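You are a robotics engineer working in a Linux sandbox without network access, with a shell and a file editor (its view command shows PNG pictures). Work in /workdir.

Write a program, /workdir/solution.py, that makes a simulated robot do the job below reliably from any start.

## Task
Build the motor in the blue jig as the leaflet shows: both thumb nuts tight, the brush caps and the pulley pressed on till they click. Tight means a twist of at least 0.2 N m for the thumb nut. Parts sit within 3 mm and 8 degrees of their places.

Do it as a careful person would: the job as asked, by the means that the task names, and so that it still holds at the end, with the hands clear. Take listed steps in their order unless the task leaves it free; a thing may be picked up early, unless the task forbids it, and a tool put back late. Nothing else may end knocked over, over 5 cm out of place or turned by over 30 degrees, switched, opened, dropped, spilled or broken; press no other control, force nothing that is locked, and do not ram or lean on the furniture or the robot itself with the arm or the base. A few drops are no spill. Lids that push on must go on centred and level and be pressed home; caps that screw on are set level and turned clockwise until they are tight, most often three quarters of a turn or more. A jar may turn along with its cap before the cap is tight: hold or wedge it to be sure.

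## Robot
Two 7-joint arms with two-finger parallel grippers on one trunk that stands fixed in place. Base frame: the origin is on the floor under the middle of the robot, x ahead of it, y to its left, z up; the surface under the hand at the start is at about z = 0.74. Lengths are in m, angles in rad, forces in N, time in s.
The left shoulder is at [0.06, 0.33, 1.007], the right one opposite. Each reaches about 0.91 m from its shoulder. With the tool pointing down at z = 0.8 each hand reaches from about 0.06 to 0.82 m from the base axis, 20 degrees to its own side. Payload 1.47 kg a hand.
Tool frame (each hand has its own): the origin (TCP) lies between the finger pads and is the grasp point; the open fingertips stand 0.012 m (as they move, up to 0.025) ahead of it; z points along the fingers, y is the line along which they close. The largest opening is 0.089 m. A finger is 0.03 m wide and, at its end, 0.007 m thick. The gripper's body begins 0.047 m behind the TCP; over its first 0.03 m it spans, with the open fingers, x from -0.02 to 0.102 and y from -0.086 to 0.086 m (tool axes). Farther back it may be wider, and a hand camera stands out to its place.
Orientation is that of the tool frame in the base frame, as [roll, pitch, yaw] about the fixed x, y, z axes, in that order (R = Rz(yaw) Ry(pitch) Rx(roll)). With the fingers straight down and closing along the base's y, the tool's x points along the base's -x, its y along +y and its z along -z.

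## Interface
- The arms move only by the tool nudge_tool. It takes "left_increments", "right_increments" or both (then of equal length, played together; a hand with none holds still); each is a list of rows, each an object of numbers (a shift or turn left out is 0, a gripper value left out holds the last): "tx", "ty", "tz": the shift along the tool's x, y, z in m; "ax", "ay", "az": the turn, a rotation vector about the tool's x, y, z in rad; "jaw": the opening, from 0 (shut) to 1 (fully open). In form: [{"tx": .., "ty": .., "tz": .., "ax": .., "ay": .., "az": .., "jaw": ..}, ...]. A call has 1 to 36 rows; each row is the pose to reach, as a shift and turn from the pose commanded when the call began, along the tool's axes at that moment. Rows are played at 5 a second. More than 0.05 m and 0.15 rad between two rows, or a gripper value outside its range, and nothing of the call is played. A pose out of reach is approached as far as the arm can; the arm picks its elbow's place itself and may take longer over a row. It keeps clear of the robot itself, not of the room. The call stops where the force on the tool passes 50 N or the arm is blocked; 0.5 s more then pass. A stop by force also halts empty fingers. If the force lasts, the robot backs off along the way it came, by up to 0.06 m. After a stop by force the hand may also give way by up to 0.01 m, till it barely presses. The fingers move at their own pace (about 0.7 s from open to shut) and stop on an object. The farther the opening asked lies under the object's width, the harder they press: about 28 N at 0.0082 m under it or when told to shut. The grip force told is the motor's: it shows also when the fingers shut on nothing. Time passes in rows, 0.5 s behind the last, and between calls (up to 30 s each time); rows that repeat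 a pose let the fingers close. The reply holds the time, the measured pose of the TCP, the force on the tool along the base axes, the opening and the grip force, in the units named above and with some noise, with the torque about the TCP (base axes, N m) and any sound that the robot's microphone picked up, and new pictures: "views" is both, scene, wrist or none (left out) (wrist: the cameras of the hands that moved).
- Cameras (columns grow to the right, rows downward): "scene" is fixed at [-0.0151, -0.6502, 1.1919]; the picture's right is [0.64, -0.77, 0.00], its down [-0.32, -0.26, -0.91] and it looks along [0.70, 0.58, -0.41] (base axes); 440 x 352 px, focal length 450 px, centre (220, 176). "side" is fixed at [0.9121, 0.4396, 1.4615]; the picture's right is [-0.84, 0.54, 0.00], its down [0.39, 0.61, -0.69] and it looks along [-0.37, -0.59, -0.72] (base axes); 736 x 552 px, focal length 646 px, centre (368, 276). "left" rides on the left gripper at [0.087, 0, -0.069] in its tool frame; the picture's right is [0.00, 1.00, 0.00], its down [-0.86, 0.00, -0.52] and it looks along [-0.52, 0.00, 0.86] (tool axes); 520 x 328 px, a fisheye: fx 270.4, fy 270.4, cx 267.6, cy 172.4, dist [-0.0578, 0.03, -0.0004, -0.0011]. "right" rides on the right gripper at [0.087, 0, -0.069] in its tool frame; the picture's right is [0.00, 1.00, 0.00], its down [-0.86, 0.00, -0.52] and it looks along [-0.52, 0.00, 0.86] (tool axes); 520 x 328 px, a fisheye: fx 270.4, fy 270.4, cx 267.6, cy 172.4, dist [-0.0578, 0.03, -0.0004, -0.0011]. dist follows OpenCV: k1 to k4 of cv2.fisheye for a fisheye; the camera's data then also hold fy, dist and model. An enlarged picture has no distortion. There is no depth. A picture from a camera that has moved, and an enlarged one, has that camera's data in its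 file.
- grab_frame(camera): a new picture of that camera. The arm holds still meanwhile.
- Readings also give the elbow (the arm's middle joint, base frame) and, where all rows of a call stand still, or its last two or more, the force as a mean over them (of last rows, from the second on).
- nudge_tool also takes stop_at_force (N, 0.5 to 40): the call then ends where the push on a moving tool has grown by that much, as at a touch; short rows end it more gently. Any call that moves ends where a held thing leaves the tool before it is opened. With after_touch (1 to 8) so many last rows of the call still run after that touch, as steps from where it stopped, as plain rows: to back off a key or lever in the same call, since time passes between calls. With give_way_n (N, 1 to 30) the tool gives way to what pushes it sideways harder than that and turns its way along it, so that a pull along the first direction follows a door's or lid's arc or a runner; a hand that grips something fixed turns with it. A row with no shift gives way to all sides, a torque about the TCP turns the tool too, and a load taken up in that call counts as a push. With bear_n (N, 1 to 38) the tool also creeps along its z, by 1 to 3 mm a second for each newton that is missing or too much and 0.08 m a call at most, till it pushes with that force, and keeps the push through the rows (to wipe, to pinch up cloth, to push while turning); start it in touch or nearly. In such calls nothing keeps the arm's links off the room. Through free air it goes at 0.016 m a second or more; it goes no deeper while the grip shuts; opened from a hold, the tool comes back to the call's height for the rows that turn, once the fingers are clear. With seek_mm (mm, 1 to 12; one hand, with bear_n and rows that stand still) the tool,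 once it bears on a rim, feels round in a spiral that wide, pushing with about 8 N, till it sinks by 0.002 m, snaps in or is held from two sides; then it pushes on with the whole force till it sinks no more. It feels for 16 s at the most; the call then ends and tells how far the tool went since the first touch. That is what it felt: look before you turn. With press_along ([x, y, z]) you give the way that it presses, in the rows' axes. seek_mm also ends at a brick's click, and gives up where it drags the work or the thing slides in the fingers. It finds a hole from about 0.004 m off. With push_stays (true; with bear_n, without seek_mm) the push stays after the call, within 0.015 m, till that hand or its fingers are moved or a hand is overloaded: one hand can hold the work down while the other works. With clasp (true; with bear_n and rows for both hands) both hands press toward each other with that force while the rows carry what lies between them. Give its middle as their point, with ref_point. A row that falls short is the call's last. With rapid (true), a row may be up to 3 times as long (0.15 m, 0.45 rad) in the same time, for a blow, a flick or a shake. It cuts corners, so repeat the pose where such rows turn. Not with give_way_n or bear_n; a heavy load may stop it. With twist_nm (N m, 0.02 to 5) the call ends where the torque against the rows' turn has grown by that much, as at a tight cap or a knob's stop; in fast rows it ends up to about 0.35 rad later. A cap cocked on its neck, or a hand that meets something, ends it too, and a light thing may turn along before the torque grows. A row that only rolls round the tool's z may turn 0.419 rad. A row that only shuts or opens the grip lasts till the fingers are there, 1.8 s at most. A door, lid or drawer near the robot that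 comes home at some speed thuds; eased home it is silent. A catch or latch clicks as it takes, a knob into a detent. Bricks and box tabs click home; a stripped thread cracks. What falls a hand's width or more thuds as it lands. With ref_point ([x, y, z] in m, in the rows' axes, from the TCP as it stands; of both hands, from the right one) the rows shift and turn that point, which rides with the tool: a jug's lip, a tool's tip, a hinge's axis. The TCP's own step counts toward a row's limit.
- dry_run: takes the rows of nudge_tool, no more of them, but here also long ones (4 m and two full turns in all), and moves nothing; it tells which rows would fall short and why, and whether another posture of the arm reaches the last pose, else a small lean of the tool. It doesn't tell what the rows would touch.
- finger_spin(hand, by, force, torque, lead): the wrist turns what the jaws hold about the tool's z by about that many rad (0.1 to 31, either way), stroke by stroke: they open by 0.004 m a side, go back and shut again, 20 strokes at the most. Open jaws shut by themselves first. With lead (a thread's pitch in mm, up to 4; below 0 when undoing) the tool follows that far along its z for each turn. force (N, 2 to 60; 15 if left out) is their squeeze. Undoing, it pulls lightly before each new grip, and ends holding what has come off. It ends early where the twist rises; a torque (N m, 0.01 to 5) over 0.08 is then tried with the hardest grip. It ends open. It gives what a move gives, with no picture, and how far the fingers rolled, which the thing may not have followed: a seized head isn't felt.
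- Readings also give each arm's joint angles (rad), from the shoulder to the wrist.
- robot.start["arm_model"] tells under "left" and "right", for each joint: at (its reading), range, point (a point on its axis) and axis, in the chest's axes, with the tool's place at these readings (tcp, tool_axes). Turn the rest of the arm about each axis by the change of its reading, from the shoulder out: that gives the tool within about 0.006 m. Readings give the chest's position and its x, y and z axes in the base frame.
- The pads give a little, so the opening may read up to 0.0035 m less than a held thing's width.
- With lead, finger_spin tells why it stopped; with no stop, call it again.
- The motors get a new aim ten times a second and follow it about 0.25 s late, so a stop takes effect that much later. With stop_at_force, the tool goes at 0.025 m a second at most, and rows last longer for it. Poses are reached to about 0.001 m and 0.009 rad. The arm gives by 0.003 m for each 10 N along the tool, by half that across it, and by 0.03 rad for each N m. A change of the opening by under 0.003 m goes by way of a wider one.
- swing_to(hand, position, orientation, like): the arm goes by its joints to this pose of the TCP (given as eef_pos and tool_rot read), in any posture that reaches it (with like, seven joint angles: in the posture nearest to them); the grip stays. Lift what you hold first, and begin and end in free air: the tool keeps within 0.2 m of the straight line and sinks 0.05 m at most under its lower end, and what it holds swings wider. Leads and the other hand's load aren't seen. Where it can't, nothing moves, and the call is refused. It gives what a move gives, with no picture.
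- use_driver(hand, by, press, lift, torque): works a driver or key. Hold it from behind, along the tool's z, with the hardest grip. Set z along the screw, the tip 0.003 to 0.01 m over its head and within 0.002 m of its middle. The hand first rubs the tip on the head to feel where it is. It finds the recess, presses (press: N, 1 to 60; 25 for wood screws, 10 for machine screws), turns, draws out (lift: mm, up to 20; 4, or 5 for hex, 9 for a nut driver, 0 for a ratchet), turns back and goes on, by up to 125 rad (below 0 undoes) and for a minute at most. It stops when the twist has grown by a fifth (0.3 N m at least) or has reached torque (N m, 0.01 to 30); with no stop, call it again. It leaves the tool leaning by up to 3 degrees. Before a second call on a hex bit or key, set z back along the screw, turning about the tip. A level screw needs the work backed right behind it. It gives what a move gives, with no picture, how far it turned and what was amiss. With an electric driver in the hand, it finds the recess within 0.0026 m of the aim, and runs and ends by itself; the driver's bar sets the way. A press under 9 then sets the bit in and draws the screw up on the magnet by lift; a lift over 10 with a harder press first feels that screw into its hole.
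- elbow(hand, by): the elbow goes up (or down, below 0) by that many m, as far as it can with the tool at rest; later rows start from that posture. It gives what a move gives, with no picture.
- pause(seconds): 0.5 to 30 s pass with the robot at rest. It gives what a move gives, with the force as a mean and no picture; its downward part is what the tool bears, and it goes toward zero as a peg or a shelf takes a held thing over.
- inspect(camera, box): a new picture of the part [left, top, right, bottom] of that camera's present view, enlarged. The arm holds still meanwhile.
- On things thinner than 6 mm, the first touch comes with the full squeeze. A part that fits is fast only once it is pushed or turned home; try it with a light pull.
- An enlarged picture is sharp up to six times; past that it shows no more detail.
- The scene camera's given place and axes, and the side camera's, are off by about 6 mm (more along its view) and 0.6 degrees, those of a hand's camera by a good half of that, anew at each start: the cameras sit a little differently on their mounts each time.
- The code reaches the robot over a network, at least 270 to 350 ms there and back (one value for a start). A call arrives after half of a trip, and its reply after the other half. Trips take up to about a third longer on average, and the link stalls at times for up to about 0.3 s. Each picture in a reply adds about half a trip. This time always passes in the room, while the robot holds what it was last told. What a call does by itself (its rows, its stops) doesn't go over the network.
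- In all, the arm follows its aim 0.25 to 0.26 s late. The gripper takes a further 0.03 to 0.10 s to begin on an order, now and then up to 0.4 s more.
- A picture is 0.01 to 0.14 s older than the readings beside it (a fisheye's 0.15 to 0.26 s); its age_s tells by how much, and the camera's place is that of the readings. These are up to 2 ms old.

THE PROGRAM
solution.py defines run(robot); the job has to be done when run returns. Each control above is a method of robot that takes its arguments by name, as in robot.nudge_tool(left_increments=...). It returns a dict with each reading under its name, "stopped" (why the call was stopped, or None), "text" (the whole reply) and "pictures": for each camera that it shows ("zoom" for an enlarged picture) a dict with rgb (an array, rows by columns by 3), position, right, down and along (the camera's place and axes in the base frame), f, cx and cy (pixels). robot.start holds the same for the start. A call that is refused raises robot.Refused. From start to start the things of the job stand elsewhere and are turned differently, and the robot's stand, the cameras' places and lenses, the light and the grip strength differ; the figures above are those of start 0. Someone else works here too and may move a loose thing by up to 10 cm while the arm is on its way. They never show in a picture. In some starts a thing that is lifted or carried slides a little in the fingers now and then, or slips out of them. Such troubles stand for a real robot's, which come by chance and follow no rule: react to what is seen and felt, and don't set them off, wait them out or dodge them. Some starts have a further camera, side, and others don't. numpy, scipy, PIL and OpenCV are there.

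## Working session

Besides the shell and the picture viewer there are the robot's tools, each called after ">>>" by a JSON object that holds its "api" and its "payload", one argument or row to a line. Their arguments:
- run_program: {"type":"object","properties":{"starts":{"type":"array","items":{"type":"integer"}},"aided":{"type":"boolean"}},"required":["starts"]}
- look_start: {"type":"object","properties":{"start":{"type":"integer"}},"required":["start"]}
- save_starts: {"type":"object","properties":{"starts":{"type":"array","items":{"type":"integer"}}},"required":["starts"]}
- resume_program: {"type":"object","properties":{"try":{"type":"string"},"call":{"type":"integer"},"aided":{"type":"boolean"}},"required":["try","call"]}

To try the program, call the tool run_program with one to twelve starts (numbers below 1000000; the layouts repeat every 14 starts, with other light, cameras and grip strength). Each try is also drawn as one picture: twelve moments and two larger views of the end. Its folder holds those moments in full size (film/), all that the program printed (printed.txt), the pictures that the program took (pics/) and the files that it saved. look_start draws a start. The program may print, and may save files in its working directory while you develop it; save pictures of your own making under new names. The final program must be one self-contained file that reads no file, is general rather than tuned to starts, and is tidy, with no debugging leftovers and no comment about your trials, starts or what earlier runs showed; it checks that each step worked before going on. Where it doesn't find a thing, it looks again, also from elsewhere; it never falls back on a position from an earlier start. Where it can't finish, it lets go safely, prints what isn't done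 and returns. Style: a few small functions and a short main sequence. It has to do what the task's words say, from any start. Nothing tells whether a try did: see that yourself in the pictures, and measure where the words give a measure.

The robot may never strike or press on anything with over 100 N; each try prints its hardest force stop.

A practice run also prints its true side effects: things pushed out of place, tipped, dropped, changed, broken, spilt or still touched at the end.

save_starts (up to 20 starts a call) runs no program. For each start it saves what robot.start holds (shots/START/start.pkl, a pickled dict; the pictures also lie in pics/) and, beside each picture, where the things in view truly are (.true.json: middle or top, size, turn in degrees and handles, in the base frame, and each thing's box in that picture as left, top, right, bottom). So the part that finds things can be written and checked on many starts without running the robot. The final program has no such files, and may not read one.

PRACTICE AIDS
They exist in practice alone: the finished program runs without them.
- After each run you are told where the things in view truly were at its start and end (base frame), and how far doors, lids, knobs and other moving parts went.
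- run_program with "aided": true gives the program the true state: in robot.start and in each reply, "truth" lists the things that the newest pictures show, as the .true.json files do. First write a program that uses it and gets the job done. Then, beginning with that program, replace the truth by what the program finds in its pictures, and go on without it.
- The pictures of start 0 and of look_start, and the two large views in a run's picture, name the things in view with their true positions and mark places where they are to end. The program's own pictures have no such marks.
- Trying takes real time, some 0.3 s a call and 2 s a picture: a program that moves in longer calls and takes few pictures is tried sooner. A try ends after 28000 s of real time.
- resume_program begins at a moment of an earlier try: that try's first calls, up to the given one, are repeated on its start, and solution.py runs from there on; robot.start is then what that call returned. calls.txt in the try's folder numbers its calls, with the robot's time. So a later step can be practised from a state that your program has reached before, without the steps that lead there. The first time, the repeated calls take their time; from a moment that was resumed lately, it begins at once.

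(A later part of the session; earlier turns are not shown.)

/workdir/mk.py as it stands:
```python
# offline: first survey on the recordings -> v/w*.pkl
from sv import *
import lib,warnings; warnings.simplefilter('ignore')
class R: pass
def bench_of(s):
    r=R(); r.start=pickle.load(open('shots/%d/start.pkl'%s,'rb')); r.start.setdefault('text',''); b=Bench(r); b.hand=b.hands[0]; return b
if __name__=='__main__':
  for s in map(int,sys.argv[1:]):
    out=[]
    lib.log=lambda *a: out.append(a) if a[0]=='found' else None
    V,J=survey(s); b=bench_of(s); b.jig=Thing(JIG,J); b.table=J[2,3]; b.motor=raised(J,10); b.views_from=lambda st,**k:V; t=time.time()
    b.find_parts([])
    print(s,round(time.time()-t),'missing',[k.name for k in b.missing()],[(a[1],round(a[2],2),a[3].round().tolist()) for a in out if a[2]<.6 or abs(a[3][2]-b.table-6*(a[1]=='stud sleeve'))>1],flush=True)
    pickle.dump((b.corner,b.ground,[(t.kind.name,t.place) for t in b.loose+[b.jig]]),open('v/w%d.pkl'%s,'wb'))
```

```bash
cd /workdir && cat src/h_work.py; cat build.py ed.py x_cap.py dev.py ex.py; cat lg.sh ev.sh
```

```text
# ---------------------------------------------------------------- the work

TIGHT, AMPLY_TIGHT = 0.205, 0.24
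GRIP_PRESS, TIP_PRESS = 20.0, 38.0


def plan_stopover(bench, things, seat, *without):
    """A plan that takes one of the things to where it can be gripped for the seat.

    A toppled one is stood up, or else laid so that it can be stood up next.
    """
    kind, relief, targets = seat.kind, bench.relief(*without), [[seat]]
    for attitude in [None] + kind.toppled:
        onward = [(plan.cost, stop) for stop in bench.stopovers(kind, attitude) for goals in targets
                  if things and (plan := plan_move(bench.hands, relief, Thing(kind, stop.place), goals))]
        for leeway in (1.5, 6):
            stops = [stop for cost, stop in onward if cost < min(hit[0] for hit in onward) + leeway]
            if plan := bench.plan(things, stops, *without):
                return plan
        targets.append(stops)
        things = [thing for thing in things if not thing.upright]
    return None


def plan_clearing(bench):
    """A plan for a thing that stands on the jig, or so near it that the growing motor would hinder taking it."""
    order = [seat.kind for seat in LEAFLET]
    for thing in bench.loose:
        if thing.kind in order[1:] and apart(thing.place, bench.motor) < 130:
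            stage, stops = order.index(thing.kind), bench.stopovers(thing.kind)
            then = [Thing(seat.kind, bench.motor @ seat.place) for seat in LEAFLET[:stage]]
            then += [other for other in bench.things(thing) if other.kind in order[stage:] + [JIG, SOCKET]]
            late = plan_move(bench.hands, Relief(bench.corner, bench.ground, then), thing, stops)
            if covers(bench.jig, thing.middle) or not late or late.cost > 7:
                early = bench.plan([thing], stops)
                if early and (covers(bench.jig, thing.middle) or not late or early.cost < late.cost - 3):
                    return early
    return None


def plan_making_room(bench, things, seat):
    """A plan for the neighbour that must go, along with those nearer still, before one of the things can be taken."""
    def distance(other):
        return min(norm((other.middle - thing.middle)[:2]) for thing in things) - other.kind.size

    near = sorted((other for other in bench.loose if other.kind not in (seat.kind, SOCKET) and distance(other) < 80),
                  key=distance)
    for count in range(1, len(near) + 1):
        if bench.plan(things, [seat], *near[:count]) or plan_stopover(bench, things, seat, *near[:count]):
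            for other in reversed(near[:count]):
                if plan := bench.plan([other], bench.stopovers(other.kind)):
                    return plan
    return None


def next_move(bench, seat):
    """What to move for this seat: the part itself, there or to a stopover, or first a thing that is in the way."""
    if not any(thing.kind is seat.kind for thing in bench.loose):
        bench.find_parts([seat.kind])
    things = [thing for thing in bench.loose if thing.kind is seat.kind]
    things = [thing for thing in things if covers(bench.jig, thing.middle)] or things
    if plan := (not bench.built and plan_clearing(bench)) or bench.plan(things, [seat]) or plan_stopover(bench, things, seat):
        return plan
    return plan_making_room(bench, things, seat) if things else None


def pick(bench, plan):
    """Takes the thing after a close look, and measures how it lies in the fingers."""
    hand, thing, kind = plan.hand, plan.thing, plan.thing.kind
    thing.place, tool, hand.origin = plan.start, plan.start @ plan.grip, None
    fingertips = carry(tool, gripper_points(plan.width, plan.width))[:, 2].min()
    above = thing.highest + 8 - fingertips
    bench.travel(hand, backed_off(tool, above), plan.width + PICK_GAP)
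    bench.loose.remove(thing)
    view = hand.look(thing.middle, kind.size + 8)
    place, support = fit([view], *thing, ON_TABLE, (5, 1.2, 0.5), bench.around(thing))
    log('  sight', support, short(inv(plan.start) @ place))  #dev
    if support < 0.5:
        bench.not_there.append(thing)
        raise Trouble(f"the {kind.name} is not where it was")
    thing.place, tool = place, place @ plan.grip
    blocked = hand.play(hand.way([backed_off(tool, above - 4), tool], 5), stop_at_force=5)
    log('  at', short(inv(tool) @ hand.tool))  #dev
    if not blocked and hand.is_at(tool):
        hand.set_opening(0)
    if abs(hand.opening - plan.width + 0.5) > 3:
        hand.set_opening(plan.width + PICK_GAP)
        raise Trouble(f"the fingers did not get the {kind.name}")
    view = hand.look(thing.middle, kind.size + 4)
    place, support = fit([view], *thing, ON_TABLE, (2, 0.6), bench.around(thing))
    hand.load, hand.origin = Thing(kind, inv(view.tool) @ place), Seat(kind, place)
    log('  held', hand.opening, support, short(plan.grip @ hand.load.place))  #dev
    hand.move(raised(hand.aim, 20), step=8)


def check_load(bench, hand):
    """Follows a slide of the load in the fingers."""
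    kind, held = hand.load
    view = hand.look(carry(hand.tool @ held, kind.middle), kind.size + 8)
    before = view.tool @ held
    place, support = fit([view], kind, before, ON_TABLE, (1.2, 0.5))
    slides = np.array([[*view.tool[:3, 0], 0, 0, 0], [*view.tool[:3, 2], 0, 0, 0], [0, 0, 0, *view.tool[:3, 1]]])
    slid, better = max((fit([view], kind, fit([view], kind, before, slides, spans)[0], np.eye(6), (0.5,))
                        for spans in ((2, 0.7), (10, 3, 1))), key=lambda hit: hit[1])
    log('  load', support, short(inv(before) @ place), 'slid', better, short(inv(before) @ slid))  #dev
    if better > support + 0.1 or apart(place, before) > 0.7:
        place, support = slid, better
    if support < 0.55:
        place, support = max((place, support), fit([view], kind, before, ON_TABLE, (8, 2, 0.6)), key=lambda hit: hit[1])
        log('  wide', support, short(inv(before) @ place))  #dev
    if support < 0.4:
        raise Trouble(f"the {kind.name} is not seen well in the fingers")
    hand.load.place = inv(view.tool) @ place


def take_aim(bench, hand, seat):
    """Hovers beside the seat and looks at the load and the guide. Returns how far off the guide stands."""
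    tool = seat.place @ inv(hand.load.place)
    aside = pose(yaw=heading_and_lean(tool)[0])[:3, 0] * (seat.kind.radius + 15 if seat.guide else 0)
    bench.travel(hand, bench.aloft(hand, pose(*-aside) @ tool))
    check_load(bench, hand)
    if not seat.guide:
        return np.zeros(2)
    expected = raised(seat.place, seat.entry)
    view = hand.look(expected[:3, 3], seat.guide.size + 4)
    screens = [thing for thing in bench.things() if thing.kind is TOP_BELL and seat.guide is not BOX_TOP]
    place, support = fit([view], seat.guide, expected, SHIFTS[:2], (4, 1.2, 0.5),
                         screens + [Thing(seat.kind, view.tool @ hand.load.place)])
    log('  guide', seat.guide.name, support, (place - expected)[:2, 3])  #dev
    return (place - expected)[:2, 3] * (support > 0.4)


def lower(bench, hand, seat, offset):
    """Lowers the load to its seat, feeling for the way in where it is held up. Tells whether it got there."""
    tool = seat.place @ inv(hand.load.place)

    def at(height):
        # The shaft leans in its bush, and is drawn upright on the way down.
        share = np.interp(height / seat.entry, [0.4, 0.8], [0, 1]) if seat.guide is SHAFT_TIP else 1.0
        return pose(*share * offset, height) @ tool

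    if not hand.move(bench.aloft(hand, at(seat.entry)), at(seat.entry + 5), step=30):
        return False
    for may_seek in (True, True, False):
        heights = [hand.aim[2, 3] - tool[2, 3] - 1.5]
        while heights[-1] > seat.short - 2:
            wary = heights[-1] > seat.entry - 3 or heights[-1] < seat.short + 7
            heights.append(heights[-1] - 1.5 - (0 if wary else seat.entry / 32))
        hand.play([at(height) for height in heights[-36:]], stop_at_force=6)
        left = hand.tool[2, 3] - tool[2, 3]
        log('  down', left, (hand.tool - at(left))[:2, 3], hand.force)  #dev
        if left < seat.short + 1.5 or not seat.entry:
            return True
        if may_seek:
            hand.play([hand.aim] * 3, bear_n=12, seek_mm=3, press_along=(-hand.aim[2, :3]).tolist())
            log('  seek', hand.tool[2, 3] - tool[2, 3], hand.force)  #dev
            if hand.tool[2, 3] - tool[2, 3] > left - 1.5:
                return False
            hand.play([at(hand.tool[2, 3] - tool[2, 3])] * 2)
    return False


def press(hand, depth, force):
    """Pushes down by a depth and by what the arm gives under the force, then eases off."""
    start = hand.tool[2, 3]  #dev
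    hand.play([raised(hand.aim, -way) for way in np.arange(1.5, depth + 0.3 * force + 2, 1.5)], stop_at_force=force)
    log('  pressed', hand.tool[2, 3] - start + depth, hand.force, hand.clicked)  #dev
    hand.play([raised(hand.aim, hand.tool[2, 3] - hand.aim[2, 3])])


def let_go(hand):
    """Opens the fingers and lifts them clear of the part."""
    (kind, held), hand.load = hand.load, None
    clear = Thing(kind, hand.tool @ held).highest + 8 - carry(hand.tool, cloud(hand))[:, 2].min()
    hand.play([hand.aim] * 2 + hand.way([raised(hand.aim, clear)], 10), hand.opening + RELEASE_GAP + 1)


def set_down(bench, hand, seat):
    """Brings the load to the seat and lets go of it; what must click is pressed till it does."""
    if not any(lower(bench, hand, seat, take_aim(bench, hand, seat)) for _ in range(3)):
        raise Trouble(f"the {seat.kind.name} does not go in")
    if seat.snaps and not hand.clicked:
        press(hand, (hand.tool @ hand.load.place - seat.place)[2, 3], GRIP_PRESS)
    let_go(hand)
    if seat.snaps and not hand.clicked:
        hand.set_opening(0)
        press(hand, carry(hand.tool, cloud(hand))[:, 2].min() - seat.place[2, 3] - seat.kind.height, TIP_PRESS)


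def set_aside(bench, hand):
    """Puts the load down where there is room, else where it came from."""
    kind, held = hand.load
    seats = look_alikes(bench.stopovers(kind)) + [hand.origin]
    seat = best_stance(hand, bench.relief(), seats[::-1], inv(held), round(hand.opening), RELEASE_GAP)[1]
    set_down(bench, hand, seat)


def screw_tight(bench, nut):
    """Runs the nut down its stud, stroke by stroke with the hardest grip. Tells whether the twist showed it tight."""
    width = NUT.holds[0].width
    point = carry(nut, [0, 0, tip_length(width) - 3])
    hand = bench.hand_for(point)
    bench.travel(hand, hand.upright_at(point), width + PICK_GAP)
    turned = 0.0
    # Fingers that slip before they have twist to spare settle for the twist that is asked.
    for twist_nm in [AMPLY_TIGHT] * 11 + [TIGHT] * 12:
        hand.roll(WRIST_RANGE, width + 7)
        stopped = hand.roll(-WRIST_RANGE, 0, twist_nm=twist_nm)
        turned += WRIST_RANGE - hand.wrist
        if turned > 34 or stopped: log('  stroke', twist_nm, turned, hand.squeeze, hand.torque[2], hand.force, hand.tool[:3, 3] - point)  #dev
        if tight := bool(stopped) and turned > 9 * PI:
            break
    hand.set_opening(width + PICK_GAP)
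    return tight


def recover(bench, plan, seat):
    """After a move has failed: empties the hand, and looks where things are now.

    Returns the part's pose if it turns out to sit at the seat.
    """
    hand, kind, part = plan.hand, plan.thing.kind, seat.filled(bench.motor)
    if hand.load or not hand.origin:
        hand.mishaps.append((plan.goal.place if hand.load else plan.start) @ plan.grip)
    if hand.load:
        set_aside(bench, hand)
    point, found = hand.tool[:3, 3], None
    if plan.goal.in_motor and hand.origin and apart(hand.tool, part.place) < 100:
        found = bench.seen_at(kind, part.place, bench.motor @ raised(seat.place, seat.short))
    found = found or bench.find_lost(kind, point, plan.thing.middle, part.middle)
    if found and found.matches(part, 3, 0.1) and (hand.clicked or not seat.snaps):
        bench.view_motor(bench.built + [seat])
        return found.place
    bench.add(found)
    return None


def bring_part(bench, seat):
    """Moves things till a part is seen to sit at this seat of the motor. Returns its pose."""
    unfinished, searches = None, 0
    for _ in range(12):
        try:
            if unfinished and (place := recover(bench, unfinished, seat)) is not None:
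                return place
            unfinished = plan = next_move(bench, replace(seat, place=bench.motor @ seat.place))
            if not plan:
                if (searches := searches + 1) > 1:
                    break
                bench.loose = [thing for thing in bench.loose if thing.kind is not seat.kind]
                raise Trouble(f"no {seat.kind.name} was found that a hand can bring to its place")
            log('STEP', plan.thing.kind.name, plan.hand.name, plan.cost, 'grip', short(plan.grip)[[0, 2, 4, 5]], 'from', short(plan.start).round(), 'to', short(plan.goal.place).round(), 'real', round(_tm.time() - _T0))  #dev
            pick(bench, plan)
            set_down(bench, plan.hand, plan.goal)
            if plan.goal.in_motor:
                return bench.check_seat(seat)
            unfinished, thing = None, Thing(plan.thing.kind, plan.goal.place)
            bench.add(thing if thing.upright and plan.goal.short < 2 else bench.find_lost(thing.kind, thing.middle))
        except Trouble as trouble:
            print(f"Looking again, as {trouble}.")
            log('TROUBLE', trouble)  #dev
    raise Trouble(f"the {seat.kind.name} did not get to its place")


def fit_part(bench, seat):
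    """One step of the leaflet. Returns what is amiss with the fitted part, if anything."""
    for hand in bench.hands:
        hand.clicked = False
    place = bring_part(bench, seat)
    bench.built.append(seat)
    if seat.snaps and not any(hand.clicked for hand in bench.hands):
        return [f"a {seat.kind.name} has not clicked"]
    if seat.kind is NUT and not screw_tight(bench, place):
        return ["a thumb nut has not come tight"]
    return []


def clear_hands(bench):
    if bench.hand:
        if bench.hand.load:
            set_aside(bench, bench.hand)
        bench.park(bench.hand)


def run(robot):
    robot = Spy(robot)  #dev
    bench, amiss = Bench(robot), []
    try:
        bench.find_jig()
        bench.find_parts(PARTS)
        for seat in LEAFLET:
            keep(bench)  #dev
            amiss += fit_part(bench, seat)
    except (Trouble, robot.Refused) as trouble:
        amiss += [str(trouble), "still to be fitted: " + ", ".join(seat.kind.name for seat in LEAFLET[len(bench.built):])]
    except Exception: log(_tb.format_exc()); amiss.append('CRASH')  #dev
    try:
        clear_hands(bench)
    except (Trouble, robot.Refused) as trouble:
        amiss.append(f"the hands are not clear, as {trouble}")
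    print(f"Not done: {'; '.join(amiss)}." if amiss else "The motor is built.")
    log('real', _tm.time() - _T0)  #dev
import sys,glob
# build.py [extra files...] : concatenates src/*.py and extras into solution.py; lib.py = src + dev
src=''.join(open(f).read() for f in sorted(glob.glob('src/*.py')))
open('lib.py','w').write(src+open('dev.py').read())
if len(sys.argv)>1:
    if sys.argv[1]=='final': open('solution.py','w').write(''.join(l for l in src.splitlines(True) if not l.rstrip().endswith('#dev')).rstrip()+'\n')
    else: open('solution.py','w').write(src+open('dev.py').read()+''.join(open(f).read() for f in sys.argv[1:]))
def sub(f,a,b,n=1):
    f='/workdir/src/'+f+'.py'; s=open(f).read()
    assert s.count(a)==n,(f,s.count(a),a)
    open(f,'w').write(s.replace(a,b))
def between(f,a,z,b):
    f='/workdir/src/'+f+'.py'; s=open(f).read()
    i=s.index(a); j=s.index(z,i+1) if z else len(s)
    open(f,'w').write(s[:i]+b+s[j:])

# ---- development: give up when one step takes too long
_fit0=fit_part
def fit_part(b,seat):
    _S['step']=_S['t']; return _fit0(b,seat)
_vf0=Bench.views_from
def _vf(b,*a,**k):
    if _S['t']-_S.get('step',1e9)>380: raise b.hand.robot.Refused('dev cap')
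    return _vf0(b,*a,**k)
Bench.views_from=_vf
# ---- development hooks
import traceback as _tb, pickle as _pk, time as _tm, builtins as _bi, os as _os, warnings as _wa
_wa.filterwarnings("ignore",message="Gimbal")
np.set_printoptions(precision=2,suppress=True,linewidth=170)
_LIVE=__name__=='<run_path>'
_f=open('out.txt','a') if _LIVE else None
_T0=_tm.time(); _S=dict(calls=0,t=0,views=0)
def log(*a): _bi.print('[%d c%d v%d]'%(_S['t'],_S['calls'],_S['views']-1),*[round(float(x),2) if isinstance(x,(float,np.floating)) else x for x in a],file=_f,flush=True)
def short(T): return np.r_[T[:3,3],np.degrees(Rotation.from_matrix(T[:3,:3]).as_euler('xyz'))].round(2)
if _LIVE:
    _vi=View.__init__
    def _vinit(s,picture,camera,tool=None,opening=0.0):
        _vi(s,picture,camera,tool,opening)
        q=dict(picture); q['rgb']=cv2.imencode('.jpg',np.ascontiguousarray(picture['rgb'][...,::-1]),[1,98,cv2.IMWRITE_JPEG_SAMPLING_FACTOR,cv2.IMWRITE_JPEG_SAMPLING_FACTOR_444])[1]
        with open('views.pkl','ab') as g: _pk.dump((q,camera,tool,opening),g)
        s.n=_S['views']; _S['views']+=1
    View.__init__=_vinit
class Spy:
    def __init__(s,r): s._r=r; s.start=r.start; s.Refused=r.Refused
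    def __getattr__(s,n):
        f=getattr(s._r,n)
        def g(**k):
            try: r=f(**k)
            except s.Refused as e: log('REFUSED',n,str(e)); raise
            _S['calls']+=1; _S['t']=r.get('time',_S['t'])
            ex=[l for l in r['text'].split('\n') if not l.startswith(('left_','right_','chest','time')) and 'joints allow' not in l and 'times; it has' not in l and 'stops so far' not in l]
            if (ex and n not in('grab_frame','inspect')) or r.get('stopped'): log('   >',n,ex,'STOPPED:'+str(r['stopped']) if r.get('stopped') else '')
            if r.get('truth'): _S['truth']=r['truth']
            return r
        return g
def keep(b):
    th=lambda L:[(t.kind.name,t.place) for t in L]
    _pk.dump(dict(mounts=[(h.mount,h.given_mount) for h in b.hands],jig=b.jig.place,motor=b.motor,built=len(b.built),seen=th(b.ever_seen),hand=b.hand.name,loose=th(b.loose),corner=b.corner,ground=cv2.imencode('.png',np.uint16(np.rint(10*(b.ground-b.table))))[1],gs=10),open('state%d.pkl'%_S['calls'],'wb'))
_keep0=keep
def keep(b,kind=None,point=None):
    _keep0(b)
    if kind is not None:
        f='state%d.pkl'%_S['calls']; S=_pk.load(open(f,'rb')); _os.remove(f); _pk.dump(dict(S,kind=kind.name,point=point,view=_S['views']),open('exam%d.pkl'%_S['calls'],'wb'))
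def restore(b,S):
    K={k.name:k for k in PARTS+[SOCKET,JIG]}
    for h,(m,g) in zip(b.hands,S['mounts']): h.mount,h.given_mount=m,g
    b.jig=Thing(JIG,S['jig']); b.table=S['jig'][2,3]; b.motor=S['motor']; b.built=LEAFLET[:S['built']]; b.corner=S['corner']
    b.loose=[Thing(K[n],p) for n,p in S['loose']]; b.ever_seen=[Thing(K[n],p) for n,p in S['seen']]; b.ground=np.float32(cv2.imdecode(S['ground'],-1))/S.get('gs',1)+np.float32(b.table)
    b.hand=[h for h in b.hands if h.name==S['hand']][0]
# offline: redo the recorded searches of a run
from mock import *
def exams(d):
    V=views(d)
    for f in sorted(glob.glob(d+'/exam*.pkl'),key=lambda f:int(re.search(r'exam(\d+)',f)[1])):
        S=pickle.load(open(f,'rb')); b=bench_of(0); restore(b,S); n=S['point'] if np.isscalar(S['point']) else 4
        yield b,K[S['kind']],S['point'],lambda:V[S['view']-n:S['view']],S['view']-1
def lies(b,kind,spot,W):
    b.close_views=lambda *a:W; return b.examine(kind,spot)
lib.keep=lambda *a:0
tilt=lambda P:round(np.degrees(np.arccos(np.clip(P[2,2],-1,1))))
def wide(b,W): x,y=b.jig.place[:2,3]; return Chart(W,b.table,(x-FRONT,y-500),(FAR,y+500))
fm=lambda N:[(round(float(m),2),*q.round().astype(int).tolist()) for m,q in N[:4]]
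if __name__=='__main__':
  for d in sys.argv[1:]:
    d,*only=d.split(':')
    for b,kind,p,W,n in exams('runs/'+d):
        if only and str(n) not in only and not ('news' in only and np.size(p)<3): continue
        L=[]; lib.log=lambda *a: L.append('%.2f/%.2f'%a[2:4]) if 'lean' in a[0] else None; t=time.time()
        if np.size(p)==1: print(n,kind.name,'wide',fm(b.news(wide(b,W()),kind,21)))
        elif len(p)==2: print(n,kind.name,'news',fm(b.news(Chart(W(),b.table,np.maximum(p-150,b.corner),p+150),kind,140)),round(time.time()-t))
        else:
            s,th=lies(b,kind,p,W()); print(n,kind.name,'lies',round(s,2),th and (th.middle.round(),tilt(th.place)),*L,round(time.time()-t),flush=True)
#!/bin/bash
# compact log
grep -v ' found \| cand ' $1/out.txt | sed -E 's/ +/ /g; s/\[ /[/g; s/ \]/]/g' | sed -E 's/the commanded pose is now the measured one//g; s/STOPPED:.*//; s/> nudge_tool //; s/ \((left|right) hand\)//; s/the force on the tool changed by as much as was asked.*/F/; s/the torque grew by the amount asked.*/T/; s/the (left|right) tool went since the first touch/went/; s/it sank and bears again, or is held from two sides/sank/; s/stopped in row/row/'
#!/bin/bash
# events only
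for d in "$@"; do echo "== $d"; ./lg.sh runs/$d | awk '/STEP/{s=$0; if(t>0){print s; t--; s=""}} /DROP|TROUBLE|REFUSED|Traceback|Error|cramped/{if(s!="")print s; s=""; print; t=1} / news | lost |missing \[..*\]/{print; t=1}' | grep -v "missing \['studded end bell', 'top" | sed -E 's/ real [0-9]+//; s/\.0([],])/\1/g; s/\. / /g; s/\.\]/]/g; s/array//' | cut -c1-190; tail -n1 runs/$d/printed.txt | cut -c1-110; done
```

```bash
cd /workdir && cat ld.py mock.py | head -120; ./lg.sh runs/021_start46 | grep -n -A12 "stroke" | tail -40 | cut -c1-260
```

```text
import pickle,glob,numpy as np,cv2,sys
from PIL import Image
def run_dir(n): return sorted(glob.glob('runs/%03d_*'%n))[0] if n>=0 else sorted(glob.glob('runs/*'))[n]
def load(n): return pickle.load(open(run_dir(n)+'/log.pkl','rb'))
def tile(ims,out='v/a.png',cols=4,scale=1,labels=None):
    ims=[cv2.resize(np.ascontiguousarray(i),None,fx=scale,fy=scale,interpolation=cv2.INTER_AREA if scale<1 else cv2.INTER_CUBIC) for i in ims]
    h=max(i.shape[0] for i in ims);w=max(i.shape[1] for i in ims); cols=min(cols,len(ims))
    M=np.zeros((h*((len(ims)+cols-1)//cols),w*cols,3),np.uint8)
    for k,i in enumerate(ims):
        if i.ndim==2: i=np.dstack([i]*3)
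        if labels: cv2.putText(i,str(labels[k]),(3,14),0,0.5,(255,255,0),1,cv2.LINE_AA)
        M[(k//cols)*h:(k//cols)*h+i.shape[0],(k%cols)*w:(k%cols)*w+i.shape[1]]=i
    Image.fromarray(M).save(out)
np.set_printoptions(precision=4,suppress=True,linewidth=160)
def ray(p,uv):
    q=(np.atleast_2d(uv)-[p['cx'],p['cy']])/p['f']
    if p.get('model')=='fisheye':
        td=np.hypot(*q.T); t=td.copy(); k=p['dist']
        for _ in range(10): t=td/(1+k[0]*t**2+k[1]*t**4+k[2]*t**6+k[3]*t**8)
        c=np.c_[q*(np.sin(t)/td)[:,None],np.cos(t)]
    else: c=np.c_[q,np.ones(len(q))]
    return c@np.array([p['right'],p['down'],p['along']])
def onz(p,uv,z):
    d=ray(p,np.array(uv,float)); return p['position']+d*((z-p['position'][2])/d[:,2])[:,None]
def views(d):
    import lib
    out=[]
    with open(d+'/views.pkl','rb') as f:
        while True:
            try: q,c,t,o=pickle.load(f)
            except EOFError: break
            out.append((q,c,t,o))
    class L:
        def __len__(s): return len(out)
        def __getitem__(s,i):
            if isinstance(i,slice): return [s[k] for k in range(len(out))[i]]
            q,c,t,o=out[i]; v=lib.View(dict(q,rgb=cv2.imdecode(q['rgb'],1)[...,::-1]),c,t,o); v.n=i; return v
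    return L()
def u8(a): return np.ascontiguousarray(np.clip(a,0,255).astype(np.uint8))
def draw(v,items,others=(),zoom=1,crop=None,gamma=1):
    import lib
    im=cv2.resize(u8(255*(v.rgb/255)**gamma),None,fx=zoom,fy=zoom,interpolation=cv2.INTER_CUBIC); allp=[]
    for k,(kind,T) in enumerate(items):
        X,n=lib.outline(v,kind,T,others); uv=(v.project(lib.carry(T,X))+.5)*zoom-.5; allp.append(uv)
        for u in uv: cv2.circle(im,tuple(np.rint(u*16).astype(int)),10,(255,0,255),-1,cv2.LINE_AA,4)
    if crop:
        c=np.vstack(allp); c=(c.min(0)+c.max(0))/2; im=cv2.getRectSubPix(im,(crop,crop),tuple(map(float,c)))
    return im
def sdir(s): return ('runs/008_start%d' if s in(0,1,7) else 'runs/009_start%d')%s
# offline: the whole sequence on a kinematic stand-in, with true vision
from mk import *
K={k.name:k for k in PARTS+[SOCKET,JIG]}
class Mock:
    class Refused(Exception): pass
    def __init__(s,b):
        s.b=b; s.T={h.name:h.tool.copy() for h in b.hands}; s.w={h.name:h.wrist_at(h.tool) for h in b.hands}; s.o={h.name:88.7 for h in b.hands}; s.t=0; s.n=0; s.width=0; s.spun=0; s.warn=[]; s.fail=None
    def reply(s,stopped=None,text=''):
        r=dict(stopped=stopped,text=text)
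        for h in s.b.hands:
            n=h.name; r[n+'_eef_pos']=s.T[n][:3,3]/1e3; r[n+'_tool_rot']=Rotation.from_matrix(s.T[n][:3,:3]).as_euler('xyz'); r[n+'_gripper_width']=s.o[n]/1e3
            r[n+'_wrist_force']=r[n+'_torque']=[0,0,0]; r[n+'_joint angles']=[0,0,0,0,0,0,h.side*s.w[n]]
        return r
    def nudge_tool(s,**k):
        h=[h for h in s.b.hands if h.name+'_increments' in k][0]; n=h.name; rows=k[n+'_increments']; assert 0<len(rows)<=36,len(rows)
        T0=P=s.T[n]; s.n+=1; s.t+=.85; rel=s.b.relief(*s.skip)
        for r in rows:
            T=T0@twist(np.array([r[q] for q in ROW_KEYS])*[1e3,1e3,1e3,1,1,1]); d=untwist(inv(P)@T)
            assert norm(d[:3])<=50 and (norm(d[3:])<=.15 or norm(d[:5])<1e-6 and abs(d[5])<=.419),d
            s.w[n]+=wrap(h.wrist_at(T)-s.w[n]); s.t+=max(.2,norm(d[:3])/25*('stop_at_force' in k)); P=T
            if abs(s.w[n])>3.15: s.warn.append('wrist%.1f'%s.w[n])
            if h.stretch(T)>648: s.warn.append('stretch')
            if 'jaw' in r: s.o[n]=r['jaw']*88.7 or s.width
            if not rel.room(carry(T,gripper_points(round(s.o[n]),round(s.o[n])))) and 'stop_at_force' not in k and len(rows)>2 and abs(d[2])+abs(d[0])>4: s.warn.append('hit:'+s.step)
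        s.T[n]=T
        if 'twist_nm' in k:
            s.spun+=1
            if s.spun%7==0: return s.reply('twist')
        return s.reply(text='heard: snap')
class V:
    def __init__(s,t): s.tool=t
def look(h,point=None,radius=0): h.robot.t+=.6; h.robot.pics+=1; return V(h.tool)
def world(s):
    b=bench_of(s); b.corner,b.ground,t=pickle.load(open('v/w%d.pkl'%s,'rb')); t=[Thing(K[n],p) for n,p in t]
    b.jig=t[-1]; b.loose=t[:-1]; b.table=b.jig.place[2,3]; b.motor=raised(b.jig.place,10); return b
if __name__=='__main__':
  lib.fit=lambda views,kind,place,*a,**k:(place,.9); Hand.look=look; lib._S['curve']=0
  pk=lib.pick
  for s in map(int,sys.argv[1:]):
    b=world(s); m=Mock(b); m.pics=0; m.skip=[]; out=[]; t0=time.time()
    for h in b.hands: h.robot=m
    lib.log=lambda *a: out.append(str(a[1]) if a[0]=='TROUBLE' else 'detour') if a[0] in('TROUBLE','  detour') else None
    def pick(b,p):
        m.width=p.width; m.goal=p.goal; m.skip=[p.thing]; m.step=p.thing.kind.name; l=-short(p.grip)[4]
        if p.cost>5 or not p.goal.in_motor: out.append('%s%s %s %.1f l%.0f'%(p.thing.kind.name[-7:],'' if p.goal.in_motor else ' STOP',p.hand.name[0],p.cost,l))
        if abs(l)>45: print('   ',p.thing.kind.name,p.hand.name,short(p.grip),'pick',short(p.start@p.grip),p.hand.wrist_at(p.start@p.grip),'goal',short(p.goal.place),p.goal.short,'put',short(p.goal.place@p.grip),p.hand.wrist_at(p.goal.place@p.grip))
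        pk(b,p)
    b.find_lost=lambda kind,*a:(out.append('FIND'),Thing(kind,m.goal.place))[1]
    lib.pick=pick; m.step=''; b.park(b.hands[1])
    try:
        for seat in LEAFLET: lib.fit_part(b,seat)
        clear_hands(b)
    except Trouble as e: out.append('FAIL '+str(e))
    print(s,'cpu',round(time.time()-t0),'t',round(m.t),'calls',m.n,'pics',m.pics,'; '.join(out),set(m.warn),flush=True)
184:[932 c376 v133] stroke 0.24 38.71 27.8 0.02 [0.2 -0.5 0.1] [-0.15 0.08 -0.24]
185-[938 c378 v133] ['row 4: T
186:[938 c378 v133] stroke 0.24 39.84 27.6 -0.12 [2. 0.6 -0.3] [0.15 -0.32 -1.34]
187-[940 c379 v133] STEP thumb nut right 3.01 grip [0. 30.85 0. 0.] from [668. -63. 740. 0. 0. 15.] to [564. 50. 855. 0. 0. 45.] real 2254
188-[950 c381 v133] miss [-4.23 0.77 -2.66 0.21 0.11 -0.01] [0.3 0.5 0.2]
189-[952 c383 v134] sight 0.8 [0.39 0.44 0. 0. 0. 0.]
190-[954 c384 v134] at [-0.49 0.87 0.14 0.21 0.11 -0.01]
191-[956 c386 v135] held 25.8 0.91 [0.18 0.19 -0.16 -0.08 0.04 -0.02]
192-[962 c389 v136] load 0.84 [0. -0.11 -0. 0. 0. 0.] slid 0.84 [-0.23 0.08 -0.1 0.69 0.53 0.01]
193-[962 c390 v137] guide stud 0.89 [-1.18 -0.17]
194-[968 c392 v137] down 5.8 [0.6 0.13] [-0.8 -1.3 3.6]
195-[973 c395 v138] motor 0.71 [-1.62 -0.31 -0.15]
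196-[973 c395 v138] sits 0.64 [0.95 -0.01 0.]
197-[1033 c410 v138] ['row 12: T
198:[1033 c410 v138] stroke 0.24 37.15 27.6 -0.09 [-1.6 -0.3 0.9] [-0.01 0.32 -1.24]
199-[1034 c411 v138] STEP brush cartridge right 3.97 grip [10. 36.92 0. 0.] from [664. -231. 740. 0. 0. 41.] to [605. 3. 820. 0. 0. -0.] real 2648
200-[1036 c412 v138] ['row 4: the held thing left the tool; '] 
201-[1036 c412 v138] TROUBLE the right hand was row 4: the held thing left the tool; 
202-[1060 c421 v142] news [(0.76, [572.0, 84.0, 748.0])]
203-[1078 c429 v146] lean brush cartridge 0.32 0.03 [570.33 71.81 752.66 -176.7 -8.96 -57.96]
204-[1078 c429 v146] lean brush cartridge 0.32 0.02 [573.24 67.04 733.09 -3.1 -13.94 -54.34]
205-[1078 c429 v146] lean brush cartridge 0.33 0.0 [559.94 88.72 747.55 38.99 63.4 -37.13]
206-[1078 c429 v146] lean brush cartridge 0.3 0.01 [562.47 70.8 756.13 -149.12 67.35 -46.73]
207-[1078 c429 v146] lean brush cartridge 0.34 0.0 [561.48 90.13 746.87 109.25 79.77 29.83]
208-[1078 c429 v146] lean brush cartridge 0.3 0.0 [565. 70.26 747.66 -78.91 76.09 21.94]
209-[1078 c429 v146] lost 0.2 (array([561., 80., 753.]), 109)
210-[1111 c438 v150] news [(0.33, [770.0, -299.0, 748.0])]
```

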